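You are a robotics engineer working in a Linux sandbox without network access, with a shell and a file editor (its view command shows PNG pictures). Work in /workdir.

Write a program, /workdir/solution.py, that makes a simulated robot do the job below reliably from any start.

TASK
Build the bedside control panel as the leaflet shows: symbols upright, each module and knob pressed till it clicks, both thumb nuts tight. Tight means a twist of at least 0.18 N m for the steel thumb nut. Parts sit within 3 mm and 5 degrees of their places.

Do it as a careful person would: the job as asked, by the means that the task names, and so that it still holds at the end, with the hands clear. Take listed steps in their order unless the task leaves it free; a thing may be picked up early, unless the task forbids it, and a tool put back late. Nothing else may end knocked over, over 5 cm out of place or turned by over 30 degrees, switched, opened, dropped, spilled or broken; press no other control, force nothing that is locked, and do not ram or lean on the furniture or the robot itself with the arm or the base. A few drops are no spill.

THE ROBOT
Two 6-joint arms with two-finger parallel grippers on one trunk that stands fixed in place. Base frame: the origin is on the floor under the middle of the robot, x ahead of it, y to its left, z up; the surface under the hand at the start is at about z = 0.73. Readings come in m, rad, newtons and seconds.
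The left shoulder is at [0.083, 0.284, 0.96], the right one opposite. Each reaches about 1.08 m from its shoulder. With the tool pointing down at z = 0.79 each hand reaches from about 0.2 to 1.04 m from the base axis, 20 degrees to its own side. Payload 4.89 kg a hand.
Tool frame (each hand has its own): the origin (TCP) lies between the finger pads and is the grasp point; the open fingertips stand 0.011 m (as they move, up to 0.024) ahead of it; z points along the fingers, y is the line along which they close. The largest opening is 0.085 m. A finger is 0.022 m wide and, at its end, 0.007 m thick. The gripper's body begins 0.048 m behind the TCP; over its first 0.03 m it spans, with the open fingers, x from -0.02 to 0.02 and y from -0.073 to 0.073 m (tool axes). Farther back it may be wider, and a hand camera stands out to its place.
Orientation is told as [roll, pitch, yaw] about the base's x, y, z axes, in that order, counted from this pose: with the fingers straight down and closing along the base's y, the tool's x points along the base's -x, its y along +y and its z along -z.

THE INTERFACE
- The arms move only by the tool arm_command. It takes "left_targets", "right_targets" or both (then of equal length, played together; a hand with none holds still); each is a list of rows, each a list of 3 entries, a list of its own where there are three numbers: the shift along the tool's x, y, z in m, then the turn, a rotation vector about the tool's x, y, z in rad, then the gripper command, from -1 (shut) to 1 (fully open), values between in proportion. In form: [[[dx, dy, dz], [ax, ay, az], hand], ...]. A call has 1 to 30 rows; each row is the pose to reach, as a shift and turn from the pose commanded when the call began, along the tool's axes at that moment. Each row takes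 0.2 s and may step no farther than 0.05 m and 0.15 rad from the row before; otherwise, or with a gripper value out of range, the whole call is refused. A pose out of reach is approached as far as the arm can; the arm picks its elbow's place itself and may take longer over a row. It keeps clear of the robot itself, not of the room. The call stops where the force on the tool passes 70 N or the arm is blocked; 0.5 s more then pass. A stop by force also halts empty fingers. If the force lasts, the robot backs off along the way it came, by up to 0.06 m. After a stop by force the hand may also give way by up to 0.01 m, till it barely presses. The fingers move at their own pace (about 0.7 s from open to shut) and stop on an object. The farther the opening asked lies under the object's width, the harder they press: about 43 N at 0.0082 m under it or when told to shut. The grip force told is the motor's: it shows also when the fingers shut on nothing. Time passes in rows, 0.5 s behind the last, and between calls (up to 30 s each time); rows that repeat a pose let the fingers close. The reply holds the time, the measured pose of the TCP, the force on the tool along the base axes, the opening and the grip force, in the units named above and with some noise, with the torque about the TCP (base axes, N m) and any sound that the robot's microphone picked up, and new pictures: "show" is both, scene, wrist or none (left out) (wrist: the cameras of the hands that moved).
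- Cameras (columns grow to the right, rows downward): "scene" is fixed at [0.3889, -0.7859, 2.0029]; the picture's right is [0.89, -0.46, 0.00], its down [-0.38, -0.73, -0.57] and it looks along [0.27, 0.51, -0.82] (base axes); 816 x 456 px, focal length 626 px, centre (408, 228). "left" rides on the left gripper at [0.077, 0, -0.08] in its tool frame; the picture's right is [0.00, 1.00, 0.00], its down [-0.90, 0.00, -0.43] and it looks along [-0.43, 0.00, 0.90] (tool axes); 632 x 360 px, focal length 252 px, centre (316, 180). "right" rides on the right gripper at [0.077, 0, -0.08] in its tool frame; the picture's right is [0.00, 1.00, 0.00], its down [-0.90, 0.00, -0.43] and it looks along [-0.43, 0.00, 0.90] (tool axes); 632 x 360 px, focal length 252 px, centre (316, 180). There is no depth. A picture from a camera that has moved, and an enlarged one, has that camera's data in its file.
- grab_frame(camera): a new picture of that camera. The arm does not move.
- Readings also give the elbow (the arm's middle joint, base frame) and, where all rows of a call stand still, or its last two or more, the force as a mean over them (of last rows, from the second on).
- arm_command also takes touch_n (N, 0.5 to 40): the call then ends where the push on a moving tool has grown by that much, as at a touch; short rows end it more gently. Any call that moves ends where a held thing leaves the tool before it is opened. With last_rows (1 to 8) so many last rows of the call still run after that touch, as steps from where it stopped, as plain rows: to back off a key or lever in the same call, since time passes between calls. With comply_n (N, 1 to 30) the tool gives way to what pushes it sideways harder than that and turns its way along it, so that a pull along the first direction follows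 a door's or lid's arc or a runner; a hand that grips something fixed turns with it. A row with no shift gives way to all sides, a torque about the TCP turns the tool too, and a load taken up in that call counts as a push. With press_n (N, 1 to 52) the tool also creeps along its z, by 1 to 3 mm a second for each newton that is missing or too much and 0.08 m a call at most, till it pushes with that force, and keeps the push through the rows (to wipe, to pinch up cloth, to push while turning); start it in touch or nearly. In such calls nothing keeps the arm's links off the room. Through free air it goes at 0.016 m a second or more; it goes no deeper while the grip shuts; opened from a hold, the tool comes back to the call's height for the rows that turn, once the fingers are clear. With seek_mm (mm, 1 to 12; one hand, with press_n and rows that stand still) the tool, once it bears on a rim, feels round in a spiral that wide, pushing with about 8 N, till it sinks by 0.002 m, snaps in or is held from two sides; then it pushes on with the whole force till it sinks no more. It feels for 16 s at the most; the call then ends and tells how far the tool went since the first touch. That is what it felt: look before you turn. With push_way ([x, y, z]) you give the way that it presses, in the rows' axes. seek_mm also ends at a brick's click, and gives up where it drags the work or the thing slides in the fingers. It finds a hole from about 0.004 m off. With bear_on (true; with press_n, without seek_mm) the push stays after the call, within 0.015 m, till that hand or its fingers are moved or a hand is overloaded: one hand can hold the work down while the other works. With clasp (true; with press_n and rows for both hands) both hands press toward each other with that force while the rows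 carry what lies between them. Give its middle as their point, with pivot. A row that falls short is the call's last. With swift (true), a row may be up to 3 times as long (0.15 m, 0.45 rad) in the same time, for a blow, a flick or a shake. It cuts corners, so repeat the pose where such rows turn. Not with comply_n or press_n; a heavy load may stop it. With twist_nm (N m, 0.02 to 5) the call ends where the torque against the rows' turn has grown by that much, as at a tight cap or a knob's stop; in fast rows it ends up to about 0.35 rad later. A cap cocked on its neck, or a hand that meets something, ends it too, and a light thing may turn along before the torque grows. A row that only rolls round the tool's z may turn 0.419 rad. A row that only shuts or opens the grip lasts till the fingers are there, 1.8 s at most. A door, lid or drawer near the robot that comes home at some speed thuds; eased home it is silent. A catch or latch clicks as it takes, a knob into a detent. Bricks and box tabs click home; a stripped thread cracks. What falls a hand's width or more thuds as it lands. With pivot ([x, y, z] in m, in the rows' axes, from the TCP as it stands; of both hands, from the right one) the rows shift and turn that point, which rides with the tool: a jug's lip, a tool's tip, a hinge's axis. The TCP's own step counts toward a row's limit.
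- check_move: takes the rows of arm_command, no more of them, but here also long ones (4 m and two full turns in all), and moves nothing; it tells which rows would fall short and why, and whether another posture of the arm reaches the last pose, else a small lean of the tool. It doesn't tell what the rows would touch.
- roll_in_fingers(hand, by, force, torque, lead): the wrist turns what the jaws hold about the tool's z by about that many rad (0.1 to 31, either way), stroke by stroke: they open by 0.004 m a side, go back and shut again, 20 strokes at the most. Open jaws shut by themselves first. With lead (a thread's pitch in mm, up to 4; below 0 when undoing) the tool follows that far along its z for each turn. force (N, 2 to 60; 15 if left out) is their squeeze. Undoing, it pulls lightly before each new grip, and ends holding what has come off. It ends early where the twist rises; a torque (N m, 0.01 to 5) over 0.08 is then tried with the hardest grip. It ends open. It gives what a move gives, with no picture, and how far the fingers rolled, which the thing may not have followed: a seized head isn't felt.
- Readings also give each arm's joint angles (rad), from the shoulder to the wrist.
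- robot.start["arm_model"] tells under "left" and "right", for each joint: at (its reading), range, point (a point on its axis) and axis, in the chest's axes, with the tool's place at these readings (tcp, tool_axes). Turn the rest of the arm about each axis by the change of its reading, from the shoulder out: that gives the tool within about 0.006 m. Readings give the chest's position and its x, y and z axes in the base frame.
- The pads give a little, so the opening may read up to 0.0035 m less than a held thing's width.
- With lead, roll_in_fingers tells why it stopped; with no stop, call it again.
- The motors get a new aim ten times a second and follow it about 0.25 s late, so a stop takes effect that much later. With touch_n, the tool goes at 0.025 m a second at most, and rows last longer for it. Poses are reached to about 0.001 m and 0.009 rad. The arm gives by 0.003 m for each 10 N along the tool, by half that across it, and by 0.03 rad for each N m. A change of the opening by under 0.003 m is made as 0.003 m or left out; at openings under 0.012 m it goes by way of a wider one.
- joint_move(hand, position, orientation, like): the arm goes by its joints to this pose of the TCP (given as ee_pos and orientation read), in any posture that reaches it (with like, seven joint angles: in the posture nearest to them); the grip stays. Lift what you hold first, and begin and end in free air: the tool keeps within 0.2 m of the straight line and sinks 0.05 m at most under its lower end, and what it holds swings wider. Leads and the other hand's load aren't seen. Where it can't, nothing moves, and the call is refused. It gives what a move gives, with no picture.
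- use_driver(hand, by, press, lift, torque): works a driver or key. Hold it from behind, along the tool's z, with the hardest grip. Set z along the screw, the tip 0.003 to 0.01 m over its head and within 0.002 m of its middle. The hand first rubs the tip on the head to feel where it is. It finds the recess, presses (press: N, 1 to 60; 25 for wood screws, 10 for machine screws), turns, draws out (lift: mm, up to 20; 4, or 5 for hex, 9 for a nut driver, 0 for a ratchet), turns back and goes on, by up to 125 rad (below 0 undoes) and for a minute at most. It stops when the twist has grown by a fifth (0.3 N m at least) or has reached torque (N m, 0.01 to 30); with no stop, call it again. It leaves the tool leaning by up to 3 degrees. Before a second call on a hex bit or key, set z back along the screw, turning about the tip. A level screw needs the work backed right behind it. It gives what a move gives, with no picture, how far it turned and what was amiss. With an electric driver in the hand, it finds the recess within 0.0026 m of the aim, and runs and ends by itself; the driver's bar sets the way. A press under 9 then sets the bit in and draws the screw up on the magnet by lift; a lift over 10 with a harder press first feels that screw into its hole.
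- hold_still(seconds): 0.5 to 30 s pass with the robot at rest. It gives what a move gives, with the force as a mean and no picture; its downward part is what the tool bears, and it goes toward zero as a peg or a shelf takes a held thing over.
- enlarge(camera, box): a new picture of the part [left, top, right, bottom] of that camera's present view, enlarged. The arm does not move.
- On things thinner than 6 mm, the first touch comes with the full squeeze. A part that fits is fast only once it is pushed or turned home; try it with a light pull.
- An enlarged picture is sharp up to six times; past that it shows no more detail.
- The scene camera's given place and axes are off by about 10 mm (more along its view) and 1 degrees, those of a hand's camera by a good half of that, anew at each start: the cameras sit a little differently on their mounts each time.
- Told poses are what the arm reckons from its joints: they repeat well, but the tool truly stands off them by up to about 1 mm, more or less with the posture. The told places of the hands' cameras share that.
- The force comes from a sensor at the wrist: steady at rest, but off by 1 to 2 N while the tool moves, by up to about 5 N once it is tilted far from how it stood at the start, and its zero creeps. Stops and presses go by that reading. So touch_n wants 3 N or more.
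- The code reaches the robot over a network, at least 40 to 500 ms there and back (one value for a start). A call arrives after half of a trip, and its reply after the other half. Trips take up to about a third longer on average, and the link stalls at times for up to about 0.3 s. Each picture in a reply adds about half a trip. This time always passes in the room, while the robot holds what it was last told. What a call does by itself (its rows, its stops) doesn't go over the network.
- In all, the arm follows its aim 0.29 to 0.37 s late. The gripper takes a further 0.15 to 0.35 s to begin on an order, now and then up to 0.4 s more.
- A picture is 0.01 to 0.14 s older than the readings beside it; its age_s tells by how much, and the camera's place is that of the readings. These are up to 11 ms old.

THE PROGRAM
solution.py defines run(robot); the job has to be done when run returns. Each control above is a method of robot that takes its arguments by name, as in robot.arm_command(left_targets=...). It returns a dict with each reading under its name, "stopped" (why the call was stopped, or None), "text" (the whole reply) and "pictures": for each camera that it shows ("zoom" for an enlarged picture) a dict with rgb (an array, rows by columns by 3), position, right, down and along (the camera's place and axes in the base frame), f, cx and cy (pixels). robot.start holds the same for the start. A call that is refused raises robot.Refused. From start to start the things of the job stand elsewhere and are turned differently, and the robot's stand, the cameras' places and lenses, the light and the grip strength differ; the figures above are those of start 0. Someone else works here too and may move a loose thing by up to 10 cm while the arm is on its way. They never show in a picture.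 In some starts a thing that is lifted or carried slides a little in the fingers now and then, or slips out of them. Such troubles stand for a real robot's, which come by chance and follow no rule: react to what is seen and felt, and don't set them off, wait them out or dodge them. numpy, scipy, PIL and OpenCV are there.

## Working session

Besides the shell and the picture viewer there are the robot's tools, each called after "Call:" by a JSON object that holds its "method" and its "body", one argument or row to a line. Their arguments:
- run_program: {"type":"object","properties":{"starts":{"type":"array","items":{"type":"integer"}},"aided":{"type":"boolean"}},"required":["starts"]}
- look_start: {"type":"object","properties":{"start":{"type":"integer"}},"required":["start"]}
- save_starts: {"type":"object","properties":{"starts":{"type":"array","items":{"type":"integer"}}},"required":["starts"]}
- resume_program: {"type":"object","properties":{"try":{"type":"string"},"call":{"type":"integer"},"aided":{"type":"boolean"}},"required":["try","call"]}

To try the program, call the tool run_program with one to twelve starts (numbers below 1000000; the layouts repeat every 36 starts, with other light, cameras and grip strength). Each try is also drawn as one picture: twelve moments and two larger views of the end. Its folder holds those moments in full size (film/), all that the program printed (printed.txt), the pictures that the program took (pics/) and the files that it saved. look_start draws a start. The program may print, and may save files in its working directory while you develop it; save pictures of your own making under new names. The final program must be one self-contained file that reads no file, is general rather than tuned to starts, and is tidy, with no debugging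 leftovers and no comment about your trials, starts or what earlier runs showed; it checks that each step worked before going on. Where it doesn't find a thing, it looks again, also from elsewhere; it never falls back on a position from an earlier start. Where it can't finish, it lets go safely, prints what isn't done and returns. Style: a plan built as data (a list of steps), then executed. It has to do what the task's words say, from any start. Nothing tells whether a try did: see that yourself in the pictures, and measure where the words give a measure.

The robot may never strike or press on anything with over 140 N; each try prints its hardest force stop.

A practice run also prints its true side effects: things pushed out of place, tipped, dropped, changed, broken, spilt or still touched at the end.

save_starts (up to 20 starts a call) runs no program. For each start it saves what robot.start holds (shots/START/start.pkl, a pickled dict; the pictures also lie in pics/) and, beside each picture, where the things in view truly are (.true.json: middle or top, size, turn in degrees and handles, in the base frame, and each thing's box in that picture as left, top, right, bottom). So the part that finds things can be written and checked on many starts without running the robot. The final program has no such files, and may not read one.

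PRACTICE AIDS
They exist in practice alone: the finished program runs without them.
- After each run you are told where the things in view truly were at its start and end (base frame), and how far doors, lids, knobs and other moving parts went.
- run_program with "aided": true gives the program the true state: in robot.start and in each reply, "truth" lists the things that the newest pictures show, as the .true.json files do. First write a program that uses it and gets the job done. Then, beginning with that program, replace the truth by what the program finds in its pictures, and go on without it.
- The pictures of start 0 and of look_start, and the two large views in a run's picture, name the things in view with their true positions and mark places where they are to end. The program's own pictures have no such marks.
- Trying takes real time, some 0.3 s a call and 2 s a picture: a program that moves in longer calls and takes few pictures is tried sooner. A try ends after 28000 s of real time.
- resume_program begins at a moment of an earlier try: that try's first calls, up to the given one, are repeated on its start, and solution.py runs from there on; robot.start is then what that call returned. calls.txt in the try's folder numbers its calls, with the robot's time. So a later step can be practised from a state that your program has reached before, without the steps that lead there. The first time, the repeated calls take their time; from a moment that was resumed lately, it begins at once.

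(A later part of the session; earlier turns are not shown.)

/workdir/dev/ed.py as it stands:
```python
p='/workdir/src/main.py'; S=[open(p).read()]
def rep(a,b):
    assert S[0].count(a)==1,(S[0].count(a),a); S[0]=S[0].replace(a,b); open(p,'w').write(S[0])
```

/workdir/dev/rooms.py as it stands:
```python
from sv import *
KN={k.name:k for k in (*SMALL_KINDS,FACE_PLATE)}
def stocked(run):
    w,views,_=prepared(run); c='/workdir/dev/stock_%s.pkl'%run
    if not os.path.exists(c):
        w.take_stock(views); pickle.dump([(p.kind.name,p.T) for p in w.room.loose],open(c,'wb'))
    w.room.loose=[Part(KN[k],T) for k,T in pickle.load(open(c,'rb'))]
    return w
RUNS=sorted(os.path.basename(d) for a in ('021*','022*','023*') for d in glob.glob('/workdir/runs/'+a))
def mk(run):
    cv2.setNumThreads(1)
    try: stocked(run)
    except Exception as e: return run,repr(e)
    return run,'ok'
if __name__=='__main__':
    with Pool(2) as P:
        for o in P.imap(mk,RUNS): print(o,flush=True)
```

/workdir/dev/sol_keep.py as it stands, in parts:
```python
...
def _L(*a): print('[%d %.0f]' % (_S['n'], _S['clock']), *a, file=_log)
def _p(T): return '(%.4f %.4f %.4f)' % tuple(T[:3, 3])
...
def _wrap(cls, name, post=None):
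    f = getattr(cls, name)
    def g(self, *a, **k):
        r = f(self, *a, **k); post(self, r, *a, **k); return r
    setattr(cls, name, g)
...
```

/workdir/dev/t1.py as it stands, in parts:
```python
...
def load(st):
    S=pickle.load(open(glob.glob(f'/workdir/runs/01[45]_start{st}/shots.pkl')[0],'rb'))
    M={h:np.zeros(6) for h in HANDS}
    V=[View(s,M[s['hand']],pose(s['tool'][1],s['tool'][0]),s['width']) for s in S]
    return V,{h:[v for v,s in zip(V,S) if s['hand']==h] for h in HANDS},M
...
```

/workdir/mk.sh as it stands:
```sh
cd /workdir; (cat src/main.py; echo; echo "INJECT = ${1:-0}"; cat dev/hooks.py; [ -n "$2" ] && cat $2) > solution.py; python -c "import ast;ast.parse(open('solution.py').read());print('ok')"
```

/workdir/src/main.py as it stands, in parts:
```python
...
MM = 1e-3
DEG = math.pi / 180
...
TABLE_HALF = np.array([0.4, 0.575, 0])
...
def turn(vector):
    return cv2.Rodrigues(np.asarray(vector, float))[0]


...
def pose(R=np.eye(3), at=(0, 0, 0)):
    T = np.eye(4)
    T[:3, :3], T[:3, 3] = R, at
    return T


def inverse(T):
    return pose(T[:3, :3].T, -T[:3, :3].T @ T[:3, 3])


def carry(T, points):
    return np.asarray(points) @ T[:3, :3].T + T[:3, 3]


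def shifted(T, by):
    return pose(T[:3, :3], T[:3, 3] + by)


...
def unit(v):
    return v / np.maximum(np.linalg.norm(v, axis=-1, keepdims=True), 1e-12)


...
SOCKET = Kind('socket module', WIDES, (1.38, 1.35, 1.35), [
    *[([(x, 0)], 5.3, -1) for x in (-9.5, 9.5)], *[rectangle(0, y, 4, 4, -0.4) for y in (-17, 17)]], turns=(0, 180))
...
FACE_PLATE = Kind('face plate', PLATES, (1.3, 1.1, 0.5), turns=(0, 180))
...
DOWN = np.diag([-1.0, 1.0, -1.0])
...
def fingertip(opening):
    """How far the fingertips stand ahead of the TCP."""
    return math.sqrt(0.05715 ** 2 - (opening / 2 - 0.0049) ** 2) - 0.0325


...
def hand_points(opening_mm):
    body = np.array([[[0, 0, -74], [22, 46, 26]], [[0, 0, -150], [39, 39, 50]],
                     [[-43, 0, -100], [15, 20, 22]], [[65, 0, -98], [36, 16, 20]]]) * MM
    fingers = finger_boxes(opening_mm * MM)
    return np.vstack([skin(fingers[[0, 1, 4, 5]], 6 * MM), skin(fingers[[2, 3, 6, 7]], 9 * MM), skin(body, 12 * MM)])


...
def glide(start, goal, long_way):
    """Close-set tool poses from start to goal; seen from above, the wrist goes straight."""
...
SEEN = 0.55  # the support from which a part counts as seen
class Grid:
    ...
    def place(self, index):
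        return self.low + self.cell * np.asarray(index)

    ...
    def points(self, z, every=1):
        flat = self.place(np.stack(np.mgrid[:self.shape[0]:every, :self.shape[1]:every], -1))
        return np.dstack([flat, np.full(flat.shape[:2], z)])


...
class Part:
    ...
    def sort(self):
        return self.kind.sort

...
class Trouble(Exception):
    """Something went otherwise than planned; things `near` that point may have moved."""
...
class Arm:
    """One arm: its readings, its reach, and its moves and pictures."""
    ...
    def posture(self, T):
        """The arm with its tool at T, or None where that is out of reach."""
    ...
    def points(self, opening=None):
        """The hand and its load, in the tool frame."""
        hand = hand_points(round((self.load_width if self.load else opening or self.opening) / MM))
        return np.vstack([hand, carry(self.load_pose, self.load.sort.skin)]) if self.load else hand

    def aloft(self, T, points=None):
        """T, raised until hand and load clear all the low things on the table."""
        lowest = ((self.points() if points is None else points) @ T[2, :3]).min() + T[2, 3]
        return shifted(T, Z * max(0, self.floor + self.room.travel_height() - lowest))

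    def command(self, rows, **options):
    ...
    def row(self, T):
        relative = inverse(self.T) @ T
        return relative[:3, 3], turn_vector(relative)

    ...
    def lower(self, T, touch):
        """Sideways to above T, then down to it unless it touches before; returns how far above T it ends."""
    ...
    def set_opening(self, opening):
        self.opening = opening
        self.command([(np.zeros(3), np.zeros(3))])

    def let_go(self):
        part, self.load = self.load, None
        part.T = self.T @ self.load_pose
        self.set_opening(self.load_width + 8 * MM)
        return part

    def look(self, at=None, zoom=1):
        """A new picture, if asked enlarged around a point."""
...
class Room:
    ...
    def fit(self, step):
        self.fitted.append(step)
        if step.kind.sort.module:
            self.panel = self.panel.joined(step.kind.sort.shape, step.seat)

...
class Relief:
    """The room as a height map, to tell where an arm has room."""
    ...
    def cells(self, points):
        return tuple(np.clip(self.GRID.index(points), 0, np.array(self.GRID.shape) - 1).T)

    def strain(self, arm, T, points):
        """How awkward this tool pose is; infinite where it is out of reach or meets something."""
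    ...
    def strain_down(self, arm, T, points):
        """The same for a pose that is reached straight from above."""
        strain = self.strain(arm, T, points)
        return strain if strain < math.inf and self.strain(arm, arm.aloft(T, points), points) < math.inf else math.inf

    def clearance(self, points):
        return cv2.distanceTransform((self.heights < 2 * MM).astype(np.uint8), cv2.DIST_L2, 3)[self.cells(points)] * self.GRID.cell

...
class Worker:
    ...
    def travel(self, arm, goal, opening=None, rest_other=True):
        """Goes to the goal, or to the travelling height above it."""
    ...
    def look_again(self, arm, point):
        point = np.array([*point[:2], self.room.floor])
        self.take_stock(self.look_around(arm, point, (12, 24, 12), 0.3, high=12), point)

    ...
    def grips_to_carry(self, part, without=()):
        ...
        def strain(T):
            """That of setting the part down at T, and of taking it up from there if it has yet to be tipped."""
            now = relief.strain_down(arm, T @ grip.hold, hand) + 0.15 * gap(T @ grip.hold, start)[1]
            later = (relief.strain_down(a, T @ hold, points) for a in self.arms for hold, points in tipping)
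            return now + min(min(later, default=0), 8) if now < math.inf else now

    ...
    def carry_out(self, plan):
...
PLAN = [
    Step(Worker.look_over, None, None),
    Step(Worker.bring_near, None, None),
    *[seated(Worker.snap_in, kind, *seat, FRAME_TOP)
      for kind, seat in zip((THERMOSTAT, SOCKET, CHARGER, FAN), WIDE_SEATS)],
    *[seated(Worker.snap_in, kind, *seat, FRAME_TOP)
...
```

```bash
cd /workdir; grep -v "lower from" runs/036_start215/log.txt | cut -c1-190 | sed -n 1,90p; cat dev/x1.py dev/late.py
```

```text
[0 0] STEP look_over None cpu 1 mem 107
[35 42]    find_leaflet SHEET sup 0.65 d [  5.2 -11.4  -0.4] w [0.1 0.  0.6] (1.0832 -0.0734 0.8596)
[46 75] calibrate 5 (0.7684 -0.0741 0.7286) 0.97 [ 2.7  2.9 -6.  12.1 -2.4  2.1] yaw 173.10
[58 104] calibrate 5 (0.7682 -0.0734 0.7281) 0.95 [ -5.3   1.5  -6.   -4.2 -11.9  -5.4] yaw 173.08
[58 104]    find_leaflet SHEET sup 0.80 d [ 2.7 -5.1  1.1] w [ 0.1  0.3 -0.5] (1.0807 -0.0719 0.8594)
[58 104] stock 17 cpu 41
[58 104]       face plate (0.7578 -0.4389 0.7287) up[0 0 1] sup 1.00 [0.0]
[58 104]       thermostat module (0.7687 0.2594 0.7426) up[0 0 1] sup 0.95 [-4.5, 5.5]
[58 104]       socket module (1.0517 0.2303 0.7427) up[0 0 1] sup 0.92 [-4.3, 4.3]
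[58 104]       charger module (0.8624 0.0612 0.7429) up[0 0 1] sup 0.91 [-3.6, 8.4]
[58 104]       thermostat knob (0.9613 -0.1743 0.7365) up[0 0 1] sup 0.94 [1.5, 13.5]
[58 104]       ceiling light switch (0.9163 0.3929 0.7398) up[1 0 0] sup 0.95 [1.4, 5.0]
[58 104]       fan speed knob (0.7776 -0.2488 0.7363) up[0 0 1] sup 0.92 [1.6, 11.3]
[58 104]       maid call switch (0.7781 0.1360 0.7401) up[1 0 0] sup 0.93 [1.1, 9.9]
[58 104]       reading lamp switch (0.6318 0.2298 0.7401) up[1 0 0] sup 0.93 [1.5, 5.0]
[58 104]       steel thumb nut (0.8326 -0.2784 0.7358) up[0 0 1] sup 0.88 [-3.9, 7.6]
[58 104]       ceiling light switch (0.7178 0.0613 0.7400) up[1 0 0] sup 0.93 [3.0, 6.9]
[58 104]       night light switch (0.5572 0.2953 0.7398) up[1 0 0] sup 0.95 [1.9, 9.5]
[58 104]       privacy switch (0.6102 0.0712 0.7398) up[1 0 0] sup 0.95 [3.5, 13.7]
[58 104]       steel thumb nut (0.6558 -0.2464 0.7358) up[0 0 1] sup 0.87 [-3.8, 7.7]
[58 104]       fan speed module (0.9567 -0.0851 0.7428) up[0 0 1] sup 0.84 [-0.1, 8.9]
[58 104]       master switch (0.9375 0.1686 0.7401) up[-1  0  0] sup 0.90 [4.0, 8.0]
[58 104]       reading lamp switch (0.8657 0.2872 0.7401) up[-1  0  0] sup 0.92 [2.1, 5.8]
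[58 104] STEP bring_near None cpu 41 mem 235
[58 104] STEP snap_in thermostat module cpu 42 mem 235
[61 135]    inspect DIAL sup 0.88 d [ 0.1 -0.7 -0.2] w [-0.   0.   0.9] (0.7688 0.2587 0.7424)
[61 135]    read True thermostat module (0.7688 0.2587 0.7424) up[0 0 1] sup 0.88 [0.2, 7.8]
[62 140]     l {'touch_n': 6} [0.7697, 0.2583, 0.7586] F [-0.7, 0.5, 0.5] Tz 0.01 w 0.0545   
[63 142]     l {} [0.7697, 0.2583, 0.7588] F [-0.6, 0.2, 0.7] Tz 0.01 w 0.0445   
[64 143]   picked thermostat module left cost 0.4 hold z [ 0.  0. -1.] y [-0. -1. -0.] up [ 0. -0.  1.]
[66 146]    measure_load DIAL sup 0.83 d [ 0.  -0.6  0.4] w [-0.1 -0.6 -0.2] (0.5004 -0.0007 0.8122)
[66 146]    measure_load DIAL sup 0.83 d [-0.  -0.6  0.4] w [-0.1 -0.6 -0.2] (0.5003 -0.0007 0.8122)
[66 146]    measure_load DIAL sup 0.83 d [ 0.  -0.6  0.4] w [-0.3 -0.6 -0.3] (0.5003 -0.0007 0.8122)
[66 146]    measure_load DIAL sup 0.83 d [ 0.  -0.6  0.4] w [-0.2 -0.6 -0.2] (0.5003 -0.0007 0.8122)
[66 146]    measure_load DIAL sup 0.83 d [ 0.  -0.6  0.4] w [-0.1 -0.6 -0.2] (0.5003 -0.0007 0.8122)
[67 150]     l {'touch_n': 4} [0.5009, -0.001, 0.759] F [0.2, -0.5, 1.0] Tz 0.01 w 0.0445 stopped in row 21 (left hand): the force on the tool changed by as much as was asked; the commanded 
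[68 152]     l {} [0.5009, -0.001, 0.759] F [-0.2, -0.4, 0.5] Tz 0.0 w 0.0527   
[69 153]   set down (0.5000 0.0000 0.7426)
[72 160]    inspect DIAL sup 0.86 d [ 0.1  0.9 -0.1] w [-0.   0.   0.8] (0.5005 0.0005 0.7420)
[72 160]    read True thermostat module (0.5005 0.0005 0.7420) up[0 0 1] sup 0.86 [1.7, 7.9]
[73 164]     r {'touch_n': 6} [0.5004, 0.0005, 0.7674] F [0.2, 0.0, 0.1] Tz 0.02 w 0.0545   
[74 166]     r {} [0.5004, 0.0005, 0.7676] F [0.1, -0.1, 0.1] Tz 0.01 w 0.0445   
[75 168]   picked thermostat module right cost 0.4 hold z [-0. -0. -1.] y [-0. -1.  0.] up [0. 0. 1.]
[77 171]    measure_base BASE sup 0.98 d [ 0.  -0.2  0. ] w [ 0. -0.  0.] (0.7683 -0.0736 0.7281)
[78 171]    measure_load DIAL sup 0.93 d [-0.1 -0.   0.1] w [ 0.3 -0.5  0.3] (0.8406 -0.1159 0.8133)
[78 171]    measure_load DIAL sup 0.93 d [-0.1 -0.   0.1] w [ 0.3 -0.5  0.3] (0.8406 -0.1159 0.8133)
[78 171]    measure_load DIAL sup 0.93 d [-0.1 -0.   0.2] w [ 0.3 -0.5  0.3] (0.8406 -0.1159 0.8132)
[78 171]    measure_load DIAL sup 0.93 d [-0.1 -0.   0.2] w [ 0.3 -0.5  0.3] (0.8406 -0.1159 0.8132)
[78 171]    measure_load DIAL sup 0.93 d [-0.1 -0.   0.2] w [ 0.3 -0.5  0.3] (0.8406 -0.1159 0.8132)
[79 171]    hand print thermo 0.53
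[79 171]    hand print thermo 0.53
[80 175]     r {'touch_n': 6} [0.8398, -0.1165, 0.7976] F [-0.6, -0.1, -0.3] Tz 0.01 w 0.0445   
[81 177]     r {'touch_n': 4} [0.8404, -0.1163, 0.7885] F [-0.1, 0.0, 1.5] Tz 0.03 w 0.0445 stopped in row 5 (right hand): the force on the tool changed by as much as was asked; the commande
[82 180]     r {'press_n': 26} [0.8405, -0.1166, 0.7794] F [-5.8, 0.2, 25.1] Tz 0.04 w 0.0445  snap 
[83 182]     r {} [0.8405, -0.1167, 0.7794] F [0.1, 0.4, 0.2] Tz 0.02 w 0.0525   
[86 184]    sits DIAL sup 0.85 d [ 0.4  0.1 -5.2] w [-0.1 -0.4  0.4] (0.8405 -0.1164 0.7536)
[86 184] STEP snap_in socket module cpu 43 mem 235
[89 192]    inspect WIDE sup 0.06 d [ 2.4  1.9 -0. ] w [ 0.   0.  -0.3] (1.0541 0.2322 0.7426)
[89 192] TROUBLE the socket module is no longer where it was (1.0517 0.2303 0.7427) 
[95 198] stock 18 cpu 76
[95 198]       master switch (0.9374 0.1681 0.7397) up[-1  0  0] sup 0.90 [4.0, 8.0]
[95 198]       reading lamp switch (0.8657 0.2872 0.7401) up[-1  0  0] sup 0.92 [2.1, 5.8]
[95 198]       socket module (1.1346 0.1875 0.7424) up[0 0 1] sup 0.93 [-3.7, 3.7]
[95 198]       fan speed knob (1.1070 0.1751 0.7412) up[1 0 0] sup 0.68 [6.3, 10.1]
[95 198] TROUBLE no grip reaches a stray part (1.1346 0.1875 0.7314) 
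[101 233] stock 18 cpu 89
[101 233]       master switch (0.9374 0.1681 0.7397) up[-1  0  0] sup 0.90 [4.0, 8.0]
[101 233]       fan speed knob (1.1075 0.1756 0.7411) up[1 0 0] sup 0.68 [6.3, 10.1]
[101 233]       socket module (1.1347 0.1876 0.7423) up[0 0 1] sup 0.92 [-3.6, 3.6]
[101 233] TROUBLE no grip reaches a stray part (1.1347 0.1876 0.7313) 
[107 251] stock 17 cpu 106
[107 251]       master switch (0.9374 0.1681 0.7397) up[-1  0  0] sup 0.90 [4.0, 8.0]
[107 251]       socket module (1.1348 0.1874 0.7424) up[0 0 1] sup 0.94 [-3.8, 3.6]
[107 251] TROUBLE no grip reaches a stray part (1.1348 0.1873 0.7314) 
[113 275] stock 17 cpu 122
[113 275]       master switch (0.9374 0.1681 0.7397) up[-1  0  0] sup 0.90 [4.0, 8.0]
[113 275]       socket module (1.1347 0.1876 0.7425) up[0 0 1] sup 0.94 [-3.9, 3.3]
[113 275] TROUBLE no grip reaches a stray part (1.1347 0.1876 0.7315) 
[119 297] stock 17 cpu 138
[119 297]       master switch (0.9374 0.1681 0.7397) up[-1  0  0] sup 0.90 [4.0, 8.0]
[119 297]       socket module (1.1349 0.1875 0.7424) up[0 0 1] sup 0.94 [-4.2, 3.7]
[119 297] TROUBLE no grip reaches a stray part (1.1349 0.1875 0.7314) 
[125 319] stock 17 cpu 155
[125 319]       master switch (0.9374 0.1681 0.7397) up[-1  0  0] sup 0.90 [4.0, 8.0]
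[125 319]       socket module (1.1347 0.1875 0.7425) up[0 0 1] sup 0.92 [-3.7, 3.9]
[125 319] TROUBLE no grip reaches a stray part (1.1347 0.1874 0.7315) 
[131 342] stock 17 cpu 169
[131 342]       master switch (0.9374 0.1681 0.7397) up[-1  0  0] sup 0.90 [4.0, 8.0]
[131 342]       socket module (1.1348 0.1876 0.7423) up[0 0 1] sup 0.93 [-3.7, 3.7]
[131 342] TROUBLE no grip reaches a stray part (1.1348 0.1876 0.7314) 

_hover = Worker.hover
_dropped = set()
Worker.ATTEMPTS = 6
def _hv(self, arm, step, hold, opening=None):
    k = len(self.todo)
    if arm.load and k not in _dropped and step.kind is not FACE_PLATE and (step.kind.sort.round or _rng.random() < 0.45):
        _dropped.add(k)
        cost, yaw = self.best_seat(arm, step, self.seat_relief(), hold, arm.points())
        for _ in range(20):
            T = self.room.seat(step, yaw) @ pose(turn(_rng.normal() * .3 * Z)) @ hold
            at = carry(self.room.base, [np.clip(step.seat[0] + _rng.normal() * .04, -.125, .125), _rng.uniform(-.07, .07), 0])
            T[:2, 3] = at[:2]
            if Relief(self.room).strain(arm, arm.aloft(T), arm.points()) < 2: break
        self.travel(arm, T)
        _L('INJECT drop', arm.load.kind.name, carry(inverse(self.room.base), T[:3, 3]).round(3))
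        self.robot.arm_command(**{arm.side + '_targets': [[[0, 0, 0], [0, 0, 0], 2 * (arm.load_width + .012) / .085 - 1]]})
        arm.set_opening(0)
    return _hover(self, arm, step, hold, opening)
Worker.hover = _hv

def _run(robot):
    w = Worker(robot); _S['w'] = w
    for s in PLAN[2:14]: w.room.fit(s)
    w.todo = PLAN[14:]; w.do(PLAN[0]); step = PLAN[14]
    part = w.find(FACE_PLATE); home = part.T.copy()
    grip = w.pick(part, lambda: w.grip_to_fit(part, step)); arm = grip.arm
    cost, yaw = w.best_seat(arm, step, w.seat_relief(), grip.hold, arm.points())
    f = _rng.uniform(.8, 1.)
    poses = Relief(w.room).route(arm, arm.T, arm.aloft(w.room.seat(step, yaw) @ grip.hold), arm.points())
    arm.follow(poses[:int(len(poses) * f)])
    _L('INJECT plate', f, _p(arm.T))
    robot.arm_command(**{arm.side + '_targets': [[[0, 0, 0], [0, 0, 0], -.3]]})
    try: arm.set_opening(0)
    except Trouble as t: w.carried_to = step; w.recover(t)
    w.carry_out(PLAN[14:])

def _run(robot):
    w = Worker(robot)
    for s in PLAN[2:14]: w.room.fit(s)
    w.carry_out(PLAN[:1] + PLAN[14:])
```

```bash
cd /workdir/dev; export OMP_NUM_THREADS=1 OPENBLAS_NUM_THREADS=1; python - <<'E'
from ed import rep
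rep("""        doubt = 42 * MM if stray else 4 * MM
        if arm.lower(shifted(T @ inverse(arm.load_pose), -doubt * Z), 4) > doubt + 10 * MM:
            raise Trouble(f'something is in the way under the {arm.load.kind.name}', T)
        part = arm.let_go()
        if stray:
            return self.look_again(arm, T[:3, 3])
""","""        doubt = 42 * MM if stray else 4 * MM
        early = arm.lower(shifted(T @ inverse(arm.load_pose), -doubt * Z), 4) > doubt + 10 * MM
        if early and not self.looked_again_at(T):
            raise Trouble(f'something is in the way under the {arm.load.kind.name}', T)
        part = arm.let_go()
        if stray or early:  # how it hung in the fingers is not known
            return self.look_again(arm, T[:3, 3])
""")
rep("""        found_again = any(np.linalg.norm(place - part.T[:3, 3]) < 0.01 for place in self.unsettled)
        if support < (0.45 if found_again else SEEN):
""","""        if support < (0.45 if self.looked_again_at(part.T) else SEEN):
""")
rep("""    def search_strays(self):
""","""    def looked_again_at(self, T):
        return any(np.linalg.norm(place[:2] - T[:2, 3]) < 0.01 for place in self.unsettled)

    def search_strays(self):
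""")
rep("""    def free_spot(self, part, grip, takers, keep_clear):
""","""    def best_drag(self, part):
        \"\"\"How to draw a part toward the robot by its top: the arm, the tool's pose at the touch and the shift; or None.\"\"\"
        relief, around = Relief(self.room), Relief(self.room, [part])
        hand, options = hand_points(round(NEARLY_SHUT / MM)), [(math.inf, None)]
        tips = hand[hand[:, 2] > fingertip(NEARLY_SHUT) - MM]
        flat_top = (relief.heights > around.heights) & (cv2.erode(relief.heights, np.ones((5, 5))) > relief.heights - 2 * MM)
        for arm in self.arms:
            inward = unit((arm.root - part.T[:3, 3]) * [1, 1, 0])
            ways = [0.08 * turn(angle * DEG * Z) @ inward for angle in (0, 15, -15, 30, -30)]
            leeway = lambda way: around.clearance(part.T[:3, 3] + np.linspace(0.3, 1, 6)[:, None] * way).min()
            way = max(ways, key=lambda way: min(leeway(way), np.linalg.norm(part.sort.half[:2])))
            spots = part.T[:3, 3] + np.arange(0, 0.14, 0.004)[:, None] * inward
            spots[:, 2] = arm.floor + relief.heights[relief.cells(spots)]
            for spot, heading, lean, yaw in itertools.product(spots[flat_top[relief.cells(spots)]], (0, -12, 12),
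                                                              range(20, 66, 5), range(0, 360, 20)):
                R = turn(lean * DEG * np.cross(Z, turn(heading * DEG * Z) @ inward)) @ turn(yaw * DEG * Z) @ DOWN
                T = pose(R, spot - R @ min(tips, key=lambda tip: R[2] @ tip))
                cost = relief.strain_down(arm, shifted(T, 3 * MM * Z), hand) + 200 * np.linalg.norm(spot[:2] - part.T[:2, 3])
                if cost < math.inf:
                    options.append((cost + around.strain(arm, shifted(T, way), hand) + abs(R[2, 1]), (arm, T, way)))
        return min(options, key=lambda option: option[0])[1]

    def free_spot(self, part, grip, takers, keep_clear):
""")
rep("""SPARE_OPENING = 10 * MM
""","""SPARE_OPENING, NEARLY_SHUT = 10 * MM, 4 * MM
""")
rep("arm.opening = 4 * MM if sort.round else 16 * MM","arm.opening = NEARLY_SHUT if sort.round else 16 * MM")
E
cat mc.py
```

```text
"""planner Monte-Carlo without robot: mc.py seeds mode runs..."""
from rooms import *
import main, time, io, contextlib
def command(self, rows, **o):
    s,w=rows[-1]; self.T=self.T@pose(turn(np.array(w,float)),s); self.stopped=None
    self.width=self.opening or (self.width-SPARE_OPENING if not self.load and self.was else self.width); self.was=self.opening
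    self.ymax=max(getattr(self,'ymax',-9),0)
Arm.command=command
for n,r in (('inspect',True),('measure_load',None),('check_print',None),('measure_base',True),('sits',True),('look_again',None),('search_table',None),('search_strays',None),('clear_stray',False)):
    setattr(Worker,n,(lambda r:lambda *a,**k:r)(r))
_sd=Worker.set_down
def sd(self,arm,T):
    self.moves.append(arm.load.kind.name); 
    if arm.load.kind is STRAY: raise Stuck('stray grip used')
    _sd(self,arm,T)
Worker.set_down=sd
def scatter(w,rng,mode):
    for p in w.room.loose:
        if p.kind is FACE_PLATE or rng.random()>(.25 if mode==1 else .5): continue
        for _ in range(30):
            T=shifted(p.T,turn(rng.uniform(0,6.3)*Z)@X*rng.uniform(.05,.1))
            R=T[:3,:3]
            if mode==2: R=[np.eye(3),LYING,LYING.T,ON_END,ON_END.T,np.diag([1.,-1,-1])][rng.choice([0,1,5] if p.sort.round else [0,1,2,3,4] if p.sort is DIALS else 6)]
            T=p.sort.rested(pose(turn(rng.uniform(0,6.3)*Z)@R,T[:3,3]),w.room.floor)
            pts=carry(T,p.sort.skin)
            if w.room.on_table(pts,.03).all() and Relief(w.room,[p]).clearance(pts).min()>.008: p.T=T; break
def job(a):
    run,seed,mode=a; cv2.setNumThreads(1); t=time.process_time()
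    w=stocked(run); rng=np.random.default_rng(seed+int(run[-2:].strip('t'))); w.moves=[]
    if sorted(p.kind.name for p in w.room.loose)!=sorted(s.kind.name for s in PLAN[2:]): return '%s bad stock'%run
    for arm in w.arms: arm.T=arm.rest; arm.was=1
    if mode: scatter(w,rng,mode)
    out=''; w.todo=list(PLAN[1:]); counts=[]
    try:
        w.bring_near(None); w.todo=w.todo[1:]; counts.append(len(w.moves))
        while w.todo:
            step=w.todo[0]; n=len(w.moves); part=w.find(step.kind); at=part.T
            try:
                arm,goal=w.fetch(step); arm.T=goal; arm.let_go(); arm.lift()
            except (Trouble,Stuck) as e:
                out+='\n    %s: %s at table %s up %s yaw %.0f moves %s'%(step.kind.name,e,carry(inverse(w.room.table),at[:3,3])[:2].round(3),np.rint(at[2,:3]),math.degrees(math.atan2(at[1,1],at[0,1])),w.moves[n:])
                if part in w.room.loose: w.room.loose.remove(part)
                for arm in w.arms: arm.load=None; arm.T=arm.rest; arm.opening=arm.width=.085
            counts.append(len(w.moves)-n); w.room.fit(step); w.todo=w.todo[1:]
    except (Trouble,Stuck) as e: out+='\n   FAIL %s'%e
    return '%s seed %d table %s shifts %s cpu %.0f%s'%(run,seed,w.room.table[:2,3].round(2),''.join(map(str,counts)),time.process_time()-t,out)
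if __name__=='__main__':
    seeds,mode=eval(sys.argv[1]),int(sys.argv[2])
    runs=sorted(os.path.basename(d) for a in sys.argv[3:] for d in glob.glob('/workdir/runs/'+a))
    with Pool(2) as P:
        for o in P.imap(job,[(r,s,mode) for s in seeds for r in runs]): print(o,flush=True)
```

```bash
cd /workdir/dev; export OMP_NUM_THREADS=1 OPENBLAS_NUM_THREADS=1; python - <<'E'
from ed import rep
rep("""        if part.kind is FACE_PLATE:
            raise Trouble('no grip reaches the face plate', part.T)
""","""        far = all(np.linalg.norm(part.T[:2, 3] - arm.root[:2]) > 0.9 for arm in self.arms)
        if (far or part.kind is FACE_PLATE) and (drag := self.best_drag(part)):
            return self.draw_near(*drag)
        if part.kind is FACE_PLATE:
            raise Trouble('no grip reaches the face plate', part.T)
""")
rep("""    def shift(self, part, takers, keep_clear=lambda points: True, depth=0):
""","""    def draw_near(self, arm, T, way):
        \"\"\"Presses the fingertips on a part's top, which they should meet at T, and draws it along the table.\"\"\"
        self.travel(arm, T, NEARLY_SHUT)
        if arm.lower(shifted(T, -5 * MM * Z), 4) < 10 * MM and arm.stopped:
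            arm.command([arm.row(shifted(arm.T, way * f - 2 * MM * Z)) for f in np.linspace(0, 1, 17)])
        self.look_again(arm, arm.T[:3, 3])

    def shift(self, part, takers, keep_clear=lambda points: True, depth=0):
""")
E
cat rooms.py; cat > t43.py <<'E'
from rooms import *
import time
w=stocked('036_start215'); 
for arm in w.arms: arm.T=arm.rest
p=next(p for p in w.room.loose if p.kind is SOCKET)
for at in ([1.1346,.1875],[1.12,.1875],[1.10,.19],[1.15,.19],[1.14,-.4],[1.16,.42]):
    p.T[:2,3]=at; t=time.process_time()
    g=w.grips_to_carry(p); d=w.best_drag(p)
    print(at,len(g),'cpu %.1f'%(time.process_time()-t), d and (d[0].side,((d[1][:3,3]-p.T[:3,3])*1000).round(),d[1][:3,2].round(2),d[1][:3,1].round(2),d[2].round(3),round(d[0].posture(d[1]).stretch,3),(d[0].posture(d[1]).bulk[:,2].min()-w.room.floor).round(3)))
E
timeout 500 python t43.py
```

```text
from sv import *
KN={k.name:k for k in (*SMALL_KINDS,FACE_PLATE)}
def stocked(run):
    w,views,_=prepared(run); c='/workdir/dev/stock_%s.pkl'%run
    if not os.path.exists(c):
        w.take_stock(views); pickle.dump([(p.kind.name,p.T) for p in w.room.loose],open(c,'wb'))
    w.room.loose=[Part(KN[k],T) for k,T in pickle.load(open(c,'rb'))]
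    return w
RUNS=sorted(os.path.basename(d) for a in ('021*','022*','023*') for d in glob.glob('/workdir/runs/'+a))
def mk(run):
    cv2.setNumThreads(1)
    try: stocked(run)
    except Exception as e: return run,repr(e)
    return run,'ok'
if __name__=='__main__':
    with Pool(2) as P:
        for o in P.imap(mk,RUNS): print(o,flush=True)
[1.1346, 0.1875] 0 cpu 0.8 NoneTraceback (most recent call last):
  File "/workdir/dev/t43.py", line 9, in <module>
    print(at,len(g),'cpu %.1f'%(time.process_time()-t), d and (d[0].side,((d[1][:3,3]-p.T[:3,3])*1000).round(),d[1][:3,2].round(2),d[1][:3,1].round(2),d[2].round(3),round(d[0].posture(d[1]).stretch,3),(d[0].posture(d[1]).bulk[:,2].min()-w.room.floor).round(3)))
                                                                                                                                                                           ^^^^^^^^^^^^^^^^^^^^^^^^^^
AttributeError: 'NoneType' object has no attribute 'stretch'
```

```bash
cd /workdir/dev; export OMP_NUM_THREADS=1 OPENBLAS_NUM_THREADS=1; cat > t44.py <<'E'
from rooms import *
w=stocked('036_start215'); w.room.loose=[]; w.room.leaflet=None
arm=w.arms[0]; print(arm.root, carry(w.room.table,TABLE_HALF))
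rel=Relief(w.room); hand=hand_points(4); tips=hand[hand[:,2]>fingertip(.004)-MM]
out=unit(np.array([1.1346,.1875,0])-arm.root*[1,1,0])
for ms in (.808,.815):
  Arm.MAX_STRETCH=ms
  for lean in range(30,86,5):
    best=(0,)
    for heading in (-24,-12,0,12,24):
      for yaw in range(0,360,15):
        R=turn(lean*DEG*np.cross(Z,turn(heading*DEG*Z)@-out))@turn(yaw*DEG*Z)@DOWN
        tip=min(tips,key=lambda t:R[2]@t)
        for r in np.arange(1.14,max(best[0],1.0),-.002):
            spot=arm.root*[1,1,0]+r*out+Z*(arm.floor+.028); T=pose(R,spot-R@tip)
            if rel.strain(arm,T,hand)<math.inf:
                best=(round(r,3),heading,yaw,round(arm.posture(T).bulk[:,2].min()-arm.floor,3),round(arm.posture(T).roll,2), rel.strain_down(arm,T,hand)<9e9); break
    print(ms,lean,best)
E
timeout 500 python t44.py
```

```text
[0.0598 0.42   0.9598] [1.208      0.511      0.72834068]
0.808 30 (np.float64(1.028), -12, 75, np.float64(0.133), 1.4, np.True_)
0.808 35 (np.float64(1.044), 0, 75, np.float64(0.111), 1.39, np.True_)
0.808 40 (np.float64(1.056), -12, 75, np.float64(0.094), 1.43, np.True_)
0.808 45 (np.float64(1.066), -12, 75, np.float64(0.073), 1.45, np.True_)
0.808 50 (np.float64(1.074), 0, 75, np.float64(0.047), 1.42, np.True_)
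0.808 55 (np.float64(1.078), -12, 75, np.float64(0.026), 1.49, np.True_)
0.808 60 (np.float64(1.08), -12, 75, np.float64(0.002), 1.52, np.True_)
0.808 65 (0,)
0.808 70 (0,)
0.808 75 (0,)
0.808 80 (0,)
0.808 85 (0,)
0.815 30 (np.float64(1.036), 0, 75, np.float64(0.13), 1.38, False)
0.815 35 (np.float64(1.05), -12, 75, np.float64(0.114), 1.42, np.True_)
0.815 40 (np.float64(1.062), -12, 75, np.float64(0.094), 1.43, np.True_)
0.815 45 (np.float64(1.072), -12, 75, np.float64(0.072), 1.45, np.True_)
0.815 50 (np.float64(1.08), -12, 75, np.float64(0.05), 1.47, np.True_)
0.815 55 (np.float64(1.086), 0, 75, np.float64(0.024), 1.43, np.True_)
0.815 60 (np.float64(1.086), -12, 75, np.float64(0.002), 1.52, np.True_)
0.815 65 (0,)
0.815 70 (0,)
0.815 75 (0,)
0.815 80 (0,)
0.815 85 (0,)
```

```bash
cd /workdir/dev; export OMP_NUM_THREADS=1 OPENBLAS_NUM_THREADS=1; python - <<'E'
from ed import rep
rep("""                cost = relief.strain_down(arm, shifted(T, 3 * MM * Z), hand) + 200 * np.linalg.norm(spot[:2] - part.T[:2, 3])
                if cost < math.inf:
                    options.append((cost + around.strain(arm, shifted(T, way), hand) + abs(R[2, 1]), (arm, T, way)))
""","""                T = shifted(T, (LAST_REACH * inward + 3 * MM * Z))
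                cost = relief.strain_down(arm, T, hand) + 200 * np.linalg.norm(spot[:2] - part.T[:2, 3])
                if cost < math.inf:
                    options.append((cost + around.strain(arm, shifted(T, way), hand) + abs(R[2, 1]), (arm, T, way)))
""")
rep("""SPARE_OPENING, NEARLY_SHUT = 10 * MM, 4 * MM
""","""SPARE_OPENING, NEARLY_SHUT = 10 * MM, 4 * MM
LAST_REACH = 7 * MM  # what an arm has left beyond the stretch that moves are planned with
""")
rep("""        if arm.lower(shifted(T, -5 * MM * Z), 4) < 10 * MM and arm.stopped:
""","""        if arm.lower(shifted(T, -LAST_REACH * unit(way) - 8 * MM * Z), 4) < 10 * MM and arm.stopped:
""")
E
sed -i 's/round(d\[0\].posture(d\[1\]).stretch,3)/round(d[0].posture(d[1]).stretch,3)/' t43.py; timeout 500 python t43.py
```

```text
[1.1346, 0.1875] 0 cpu 0.9 ('left', array([-40.,   2.,  42.]), array([ 0.7 , -0.31, -0.64]), array([ 0.37,  0.93, -0.06]), array([-0.078,  0.017,  0.   ]), 0.807, np.float64(0.054))
[1.12, 0.1875] 0 cpu 1.2 ('left', array([-21.,   8.,  43.]), array([ 0.75, -0.34, -0.57]), array([-0.64, -0.6 , -0.48]), array([-0.078,  0.017,  0.   ]), 0.807, np.float64(0.033))
[1.1, 0.19] 0 cpu 1.5 ('left', array([-21.,  -2.,  42.]), array([ 0.7 , -0.32, -0.64]), array([ 0.37,  0.93, -0.06]), array([-0.078,  0.017,  0.   ]), 0.793, np.float64(0.054))
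[1.15, 0.19] 0 cpu 0.8 None
[1.14, -0.4] 0 cpu 1.5 ('right', array([-19.,   9.,  41.]), array([ 0.77,  0.01, -0.64]), array([-0.01,  1.  ,  0.01]), array([-0.08 , -0.001,  0.   ]), 0.807, np.float64(0.051))
[1.16, 0.42] 0 cpu 1.0 ('left', array([-41.,  -1.,  42.]), array([ 0.85,  0.18, -0.5 ]), array([0.08, 0.88, 0.46]), array([-0.08,  0.  ,  0.  ]), 0.807, np.float64(0.007))
```

```bash
cd /workdir/dev; export OMP_NUM_THREADS=1 OPENBLAS_NUM_THREADS=1; python - <<'E'
from ed import rep
rep("""                T = shifted(T, (LAST_REACH * inward + 3 * MM * Z))
                cost = relief.strain_down(arm, T, hand) + 200 * np.linalg.norm(spot[:2] - part.T[:2, 3])
                if cost < math.inf:
                    options.append((cost + around.strain(arm, shifted(T, way), hand) + abs(R[2, 1]), (arm, T, way)))
""","""                cost = relief.strain_down(arm, shifted(T, LAST_REACH * unit(way) + 3 * MM * Z), hand)
                if cost < math.inf:
                    cost += around.strain(arm, shifted(T, way), hand) + 200 * np.linalg.norm(spot[:2] - part.T[:2, 3])
                    options.append((cost + abs(R[2, 1]), (arm, T, way)))
""")
rep("""        self.travel(arm, T, NEARLY_SHUT)
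        if arm.lower(shifted(T, -LAST_REACH * unit(way) - 8 * MM * Z), 4) < 10 * MM and arm.stopped:
""","""        self.travel(arm, shifted(T, LAST_REACH * unit(way)), NEARLY_SHUT)
        if arm.lower(shifted(T, -5 * MM * Z), 4) < 10 * MM and arm.stopped:
""")
E
cat > x3.py <<'E'

def _run(robot):
    w = Worker(robot)
    for s in PLAN[2:3]: w.room.fit(s)
    Worker.ATTEMPTS = 3
    w.carry_out(PLAN[:1] + PLAN[3:4])
_wrap(Worker, 'draw_near', lambda w, r, arm, T, way: _L('  dragged', _p(T), T[:3, 2].round(2), way.round(3)))
_cm = Arm.command
def _cm2(self, rows, **o):
    _cm(self, rows, **o)
    if sys._getframe(1).f_code.co_name == 'draw_near': _L('   after drag', _p(self.T), self.weight); self.look()
Arm.command = _cm2
E
cd ..; sh mk.sh 0 dev/x3.py
```

```text
ok
```

Call:
{"method": "resume_program", "body": {
  "try": "036_start215",
  "call": 95
}}

```text
start 215: the program ran to its end; ended at 336 s after 60 calls; force stops 0; side effects: none; picture: runs/037_start215/film.png
truly, at the start (base frame, m): bedside panel base middle [0.768, -0.074, 0.752], turned 173.0 degrees; face plate middle [0.758, -0.439, 0.743], turned -180.0 degrees; reading lamp switch middle [0.632, 0.231, 0.741], turned 127.0 degrees; ceiling light switch middle [0.916, 0.393, 0.741], turned 90.0 degrees; master switch middle [0.938, 0.168, 0.741], turned -93.0 degrees; night light switch middle [0.558, 0.296, 0.741], turned 5.0 degrees; privacy switch middle [0.61, 0.071, 0.741], turned 25.0 degrees; maid call switch middle [0.778, 0.136, 0.741], turned 102.0 degrees; ceiling light switch middle [0.718, 0.062, 0.741], turned 120.0 degrees; reading lamp switch middle [0.866, 0.288, 0.741], turned -165.0 degrees; thermostat module middle [0.769, 0.26, 0.748],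 turned 91.0 degrees; thermostat knob middle [0.962, -0.174, 0.738], turned 81.0 degrees; socket module middle [1.052, 0.23, 0.744], turned -45.0 degrees; charger module middle [0.862, 0.062, 0.744], turned 159.0 degrees; fan speed module middle [0.957, -0.085, 0.748], turned -162.0 degrees; fan speed knob middle [0.778, -0.249, 0.738], turned -82.0 degrees
truly, at the end (base frame, m): bedside panel base middle [0.769, -0.074, 0.752], turned 173.0 degrees; face plate middle [0.758, -0.439, 0.743], turned -180.0 degrees; ceiling light switch middle [0.916, 0.393, 0.741], turned 90.0 degrees; master switch middle [0.938, 0.168, 0.741], turned -93.0 degrees; night light switch middle [0.558, 0.296, 0.741], turned 5.0 degrees; privacy switch middle [0.61, 0.071, 0.741], turned 25.0 degrees; maid call switch middle [0.778, 0.136, 0.741], turned 102.0 degrees; ceiling light switch middle [0.718, 0.062, 0.741], turned 120.0 degrees; reading lamp switch middle [0.866, 0.288, 0.741], turned -165.0 degrees; thermostat module middle [0.84, -0.116, 0.76], turned 173.0 degrees; thermostat knob middle [0.962, -0.174, 0.738], turned 81.0 degrees; charger module middle [0.862, 0.062, 0.744], turned 159.0 degrees; fan speed module middle [0.957, -0.085, 0.748], turned -162.0 degrees; fan speed knob middle [0.778, -0.249, 0.738], turned -82.0 degrees; steel thumb nut middle [0.833, -0.278, 0.737], turned 3.0 degrees; steel thumb nut middle [0.656, -0.246, 0.737], turned 107.0 degrees
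Trying again: no clear way for the left arm.
Trying again: no clear way for the left arm.
Trying again: no clear way for the left arm.
Stopped: no clear way for the left arm.
Not done: socket module.
```

```bash
cd /workdir; grep -v "lower from" runs/037_start215/log.txt | cut -c1-190 | sed -n 1,60p
```

```text
[0 0] STEP look_over None cpu 1 mem 105
[34 239]    find_leaflet SHEET sup 0.62 d [ 3.9 -2.7  1.1] w [-0.   0.1  2. ] (1.0819 -0.0639 0.8611)
[45 269] calibrate 5 (0.7685 -0.0740 0.7287) 0.96 [ 2.8  2.8 -6.1 11.8 -2.4  1.8] yaw 173.13
[57 297] calibrate 5 (0.7683 -0.0736 0.7283) 0.94 [ -5.    1.4  -6.1  -4.8 -12.6  -5.7] yaw 173.09
[57 297]    find_leaflet SHEET sup 0.81 d [ 2.8 -1.1  1.4] w [ 0.1  0.4 -0.5] (1.0808 -0.0718 0.8599)
[57 297] stock 15 cpu 38
[57 297]       charger module (0.8623 0.0613 0.7430) up[0 0 1] sup 0.92 [-3.9, 8.5]
[57 297]       thermostat knob (0.9615 -0.1744 0.7366) up[0 0 1] sup 0.94 [1.6, 13.5]
[57 297]       fan speed knob (0.7776 -0.2489 0.7364) up[0 0 1] sup 0.96 [1.2, 10.7]
[57 297]       maid call switch (0.7781 0.1361 0.7401) up[1 0 0] sup 0.95 [0.6, 9.7]
[57 297]       ceiling light switch (0.9161 0.3930 0.7399) up[1 0 0] sup 0.95 [1.6, 5.2]
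[57 297]       reading lamp switch (0.6318 0.2300 0.7403) up[1 0 0] sup 0.95 [1.3, 4.8]
[57 297]       steel thumb nut (0.8327 -0.2787 0.7359) up[0 0 1] sup 0.88 [-4.0, 7.8]
[57 297]       ceiling light switch (0.7178 0.0612 0.7399) up[1 0 0] sup 0.94 [2.9, 6.8]
[57 297]       socket module (1.1340 0.1876 0.7428) up[0 0 1] sup 0.81 [-1.2, 6.0]
[57 297]       night light switch (0.5572 0.2954 0.7401) up[1 0 0] sup 0.94 [2.0, 9.7]
[57 297]       privacy switch (0.6100 0.0712 0.7398) up[1 0 0] sup 0.95 [3.4, 13.8]
[57 297]       fan speed module (0.9568 -0.0852 0.7430) up[0 0 1] sup 0.90 [-2.7, 8.1]
[57 297]       steel thumb nut (0.6562 -0.2465 0.7358) up[0 0 1] sup 0.85 [-3.7, 7.4]
[57 297]       reading lamp switch (0.8656 0.2874 0.7401) up[-1  0  0] sup 0.93 [1.7, 5.6]
[57 297]       master switch (0.9374 0.1688 0.7401) up[-1  0  0] sup 0.91 [3.7, 7.9]
[57 297] STEP snap_in socket module cpu 38 mem 231
[58 326] TROUBLE no clear way for the left arm None 
[58 326] TROUBLE no clear way for the left arm None 
[58 326] TROUBLE no clear way for the left arm None 
[58 326] TROUBLE the work ends None 
[60 336] END cpu 47
```

```bash
cd /workdir/dev; export OMP_NUM_THREADS=1 OPENBLAS_NUM_THREADS=1; cat > t45.py <<'E'
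from rooms import *
w=stocked('036_start215'); 
for arm in w.arms: arm.T=arm.rest
p=next(p for p in w.room.loose if p.kind is SOCKET)
p.T[:2,3]=[1.1340,.1876]
arm,T,way=w.best_drag(p); rel=Relief(w.room)
pts=np.vstack([arm.points(),arm.points(.004)]); goal=arm.aloft(shifted(T,LAST_REACH*unit(way)),arm.points(.004))
print(goal.round(3), arm.posture(goal)[:2])
for lw in (0,1):
  for P in glide(arm.T,goal,lw)[::4]+[goal]:
    P=arm.aloft(P,pts); Arm.MAX_STRETCH=.9; Arm.MAX_ROLL=4; q=arm.posture(P); print(P[:3,3].round(3),q and np.round(q[:2],3),rel.strain(arm,P,pts))
E
timeout 500 python t45.py
```

```text
[[-0.615  0.366  0.699  1.094]
 [ 0.196  0.929 -0.314  0.19 ]
 [-0.764 -0.056 -0.643  0.827]
 [ 0.     0.     0.     1.   ]] (0.8025747398489779, -0.19099627986937442)
[0.462 0.367 0.997] [ 0.394 -0.215] 0.0
[0.508 0.354 0.985] [ 0.408 -0.204] 0.0
[0.553 0.34  0.973] [ 0.425 -0.197] 0.0
[0.599 0.327 0.961] [ 0.445 -0.192] 0.0
[0.645 0.314 0.949] [ 0.467 -0.189] 0.0
[0.69  0.302 0.937] [ 0.491 -0.187] 0.0
[0.736 0.289 0.925] [ 0.518 -0.186] 0.0
[0.781 0.276 0.913] [ 0.546 -0.186] 0.0
[0.825 0.264 0.902] [ 0.577 -0.186] 0.0
[0.869 0.251 0.89 ] [ 0.609 -0.187] 0.0
[0.913 0.239 0.878] [ 0.643 -0.187] 0.0
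[0.957 0.227 0.866] [ 0.678 -0.188] 0.0
[0.999 0.215 0.854] [ 0.715 -0.189] 0.0
[1.042 0.204 0.842] [ 0.753 -0.19 ] 0.0
[1.083 0.193 0.83 ] [ 0.793 -0.191] inf
[1.094 0.19  0.827] [ 0.803 -0.191] inf
[0.453 0.369 0.999] [ 0.392 -0.187] 0.0
[0.466 0.365 0.996] [ 0.395 -0.062] 0.0
[0.479 0.362 0.992] [0.399 0.063] 0.0
[0.492 0.358 0.989] [0.403 0.187] 0.0
[0.505 0.354 0.986] [0.407 0.311] 0.0
[0.518 0.351 0.982] [0.412 0.435] 0.0
[0.531 0.347 0.979] [0.416 0.559] 0.0
[0.543 0.343 0.976] [0.421 0.682] 0.0
[0.556 0.34  0.972] [0.426 0.805] 0.0
[0.569 0.336 0.969] [0.432 0.928] 0.0
[0.582 0.332 0.966] [0.437 1.051] 0.0
[0.595 0.329 0.962] [0.443 1.174] 0.0
[0.608 0.325 0.959] [0.449 1.296] 0.0
[0.62  0.321 0.956] [0.455 1.418] 0.0
[0.633 0.318 0.952] [0.461 1.541] 0.0
[0.646 0.314 0.949] [0.467 1.663] 0.0
[0.659 0.311 0.946] [0.474 1.785] 0.0
[0.672 0.307 0.942] [0.481 1.907] 0.0
[0.684 0.303 0.939] [0.488 2.029] 0.0
[0.697 0.3   0.936] [0.495 2.15 ] 0.0
[0.71  0.296 0.932] [0.502 2.272] 0.0
[0.722 0.293 0.929] [0.51  2.394] 0.0
[0.735 0.289 0.926] [0.517 2.515] 0.0
[0.748 0.285 0.922] [0.525 2.637] 0.07360103911789206
[0.76  0.282 0.919] [0.533 2.758] 0.3165742305026571
[0.773 0.278 0.916] [0.541 2.88 ] 0.5594630406130472
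[0.785 0.275 0.912] [0.549 3.001] 0.8022760602258456
[0.798 0.271 0.909] [0.558 3.123] 1.0450212382553659
[0.81  0.268 0.906] [ 0.566 -3.039] 0.8786646879637097
[0.823 0.264 0.902] [ 0.575 -2.918] 0.636033694726474
[0.835 0.261 0.899] [ 0.584 -2.797] 0.39345012128529344
[0.848 0.257 0.896] [ 0.593 -2.675] 0.15090817888045294
[0.86  0.254 0.892] [ 0.602 -2.554] 0.0
[0.872 0.25  0.889] [ 0.611 -2.433] 0.0
[0.885 0.247 0.885] [ 0.62  -2.312] 0.0
[0.897 0.244 0.882] [ 0.63  -2.191] 0.0
[0.909 0.24  0.879] [ 0.64  -2.069] 0.0
[0.921 0.237 0.875] [ 0.649 -1.948] 0.0
[0.934 0.234 0.872] [ 0.659 -1.827] 0.0
[0.946 0.23  0.869] [ 0.669 -1.706] 0.0
[0.958 0.227 0.865] [ 0.679 -1.585] 0.0
[0.97  0.224 0.862] [ 0.689 -1.463] 0.0
[0.982 0.22  0.859] [ 0.7   -1.342] 0.0
[0.994 0.217 0.855] [ 0.71  -1.221] 0.0
[1.006 0.214 0.852] [ 0.721 -1.1  ] 0.0
[1.018 0.211 0.849] [ 0.731 -0.979] 0.0
[1.029 0.207 0.845] [ 0.742 -0.858] 0.0
[1.041 0.204 0.842] [ 0.753 -0.736] 0.0
[1.053 0.201 0.839] [ 0.764 -0.615] 0.0
[1.065 0.198 0.835] [ 0.775 -0.494] 1.6413706699797046
[1.076 0.195 0.832] [ 0.786 -0.373] inf
[1.088 0.192 0.829] [ 0.797 -0.252] inf
[1.094 0.19  0.827] [ 0.803 -0.191] inf
```

```bash
cd /workdir/dev; python - <<'E'
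from ed import rep
rep("""        if not poses:
            raise Trouble(f'no clear way for the {arm.side} arm')
""","""        if not poses and opening and opening < arm.opening:  # narrower fingers may get through
            arm.set_opening(opening)
            return self.travel(arm, goal, rest_other=False)
        if not poses:
            raise Trouble(f'no clear way for the {arm.side} arm')
""")
E
cd ..; sh mk.sh 0 dev/x3.py
```

```text
ok
```

Call:
{"method": "resume_program", "body": {
  "try": "036_start215",
  "call": 95
}}

```text
start 215: the program ran to its end; ended at 434 s after 99 calls; force stops 0; side effects: none; picture: runs/038_start215/film.png
truly, at the start (base frame, m): bedside panel base middle [0.768, -0.074, 0.752], turned 173.0 degrees; face plate middle [0.758, -0.439, 0.743], turned -180.0 degrees; reading lamp switch middle [0.632, 0.231, 0.741], turned 127.0 degrees; ceiling light switch middle [0.916, 0.393, 0.741], turned 90.0 degrees; master switch middle [0.938, 0.168, 0.741], turned -93.0 degrees; night light switch middle [0.558, 0.296, 0.741], turned 5.0 degrees; privacy switch middle [0.61, 0.071, 0.741], turned 25.0 degrees; maid call switch middle [0.778, 0.136, 0.741], turned 102.0 degrees; ceiling light switch middle [0.718, 0.062, 0.741], turned 120.0 degrees; reading lamp switch middle [0.866, 0.288, 0.741], turned -165.0 degrees; thermostat module middle [0.769, 0.26, 0.748], turned 91.0 degrees; thermostat knob middle [0.962, -0.174, 0.738], turned 81.0 degrees; socket module middle [1.052, 0.23, 0.744], turned -45.0 degrees; charger module middle [0.862, 0.062, 0.744], turned 159.0 degrees; fan speed module middle [0.957, -0.085, 0.748], turned -162.0 degrees; fan speed knob middle [0.778, -0.249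, 0.738], turned -82.0 degrees
truly, at the end (base frame, m): bedside panel base middle [0.769, -0.074, 0.752], turned 173.0 degrees; face plate middle [0.758, -0.439, 0.743], turned -180.0 degrees; ceiling light switch middle [0.916, 0.393, 0.741], turned 90.0 degrees; master switch middle [0.938, 0.168, 0.741], turned -93.0 degrees; privacy switch middle [0.61, 0.071, 0.741], turned 25.0 degrees; maid call switch middle [0.778, 0.136, 0.741], turned 102.0 degrees; ceiling light switch middle [0.718, 0.062, 0.741], turned 120.0 degrees; reading lamp switch middle [0.866, 0.288, 0.741], turned -165.0 degrees; thermostat module middle [0.84, -0.116, 0.76], turned 173.0 degrees; thermostat knob middle [0.962, -0.174, 0.738], turned 81.0 degrees; socket module middle [0.79, -0.11, 0.756], turned 173.0 degrees; charger module middle [0.862, 0.062, 0.744], turned 159.0 degrees; fan speed module middle [0.957, -0.085, 0.748], turned -162.0 degrees; fan speed knob middle [0.778, -0.249, 0.738], turned -82.0 degrees; steel thumb nut middle [0.833, -0.278, 0.737], turned 3.0 degrees; steel thumb nut middle [0.656, -0.246, 0.737], turned 107.0 degrees
The panel is built.
```

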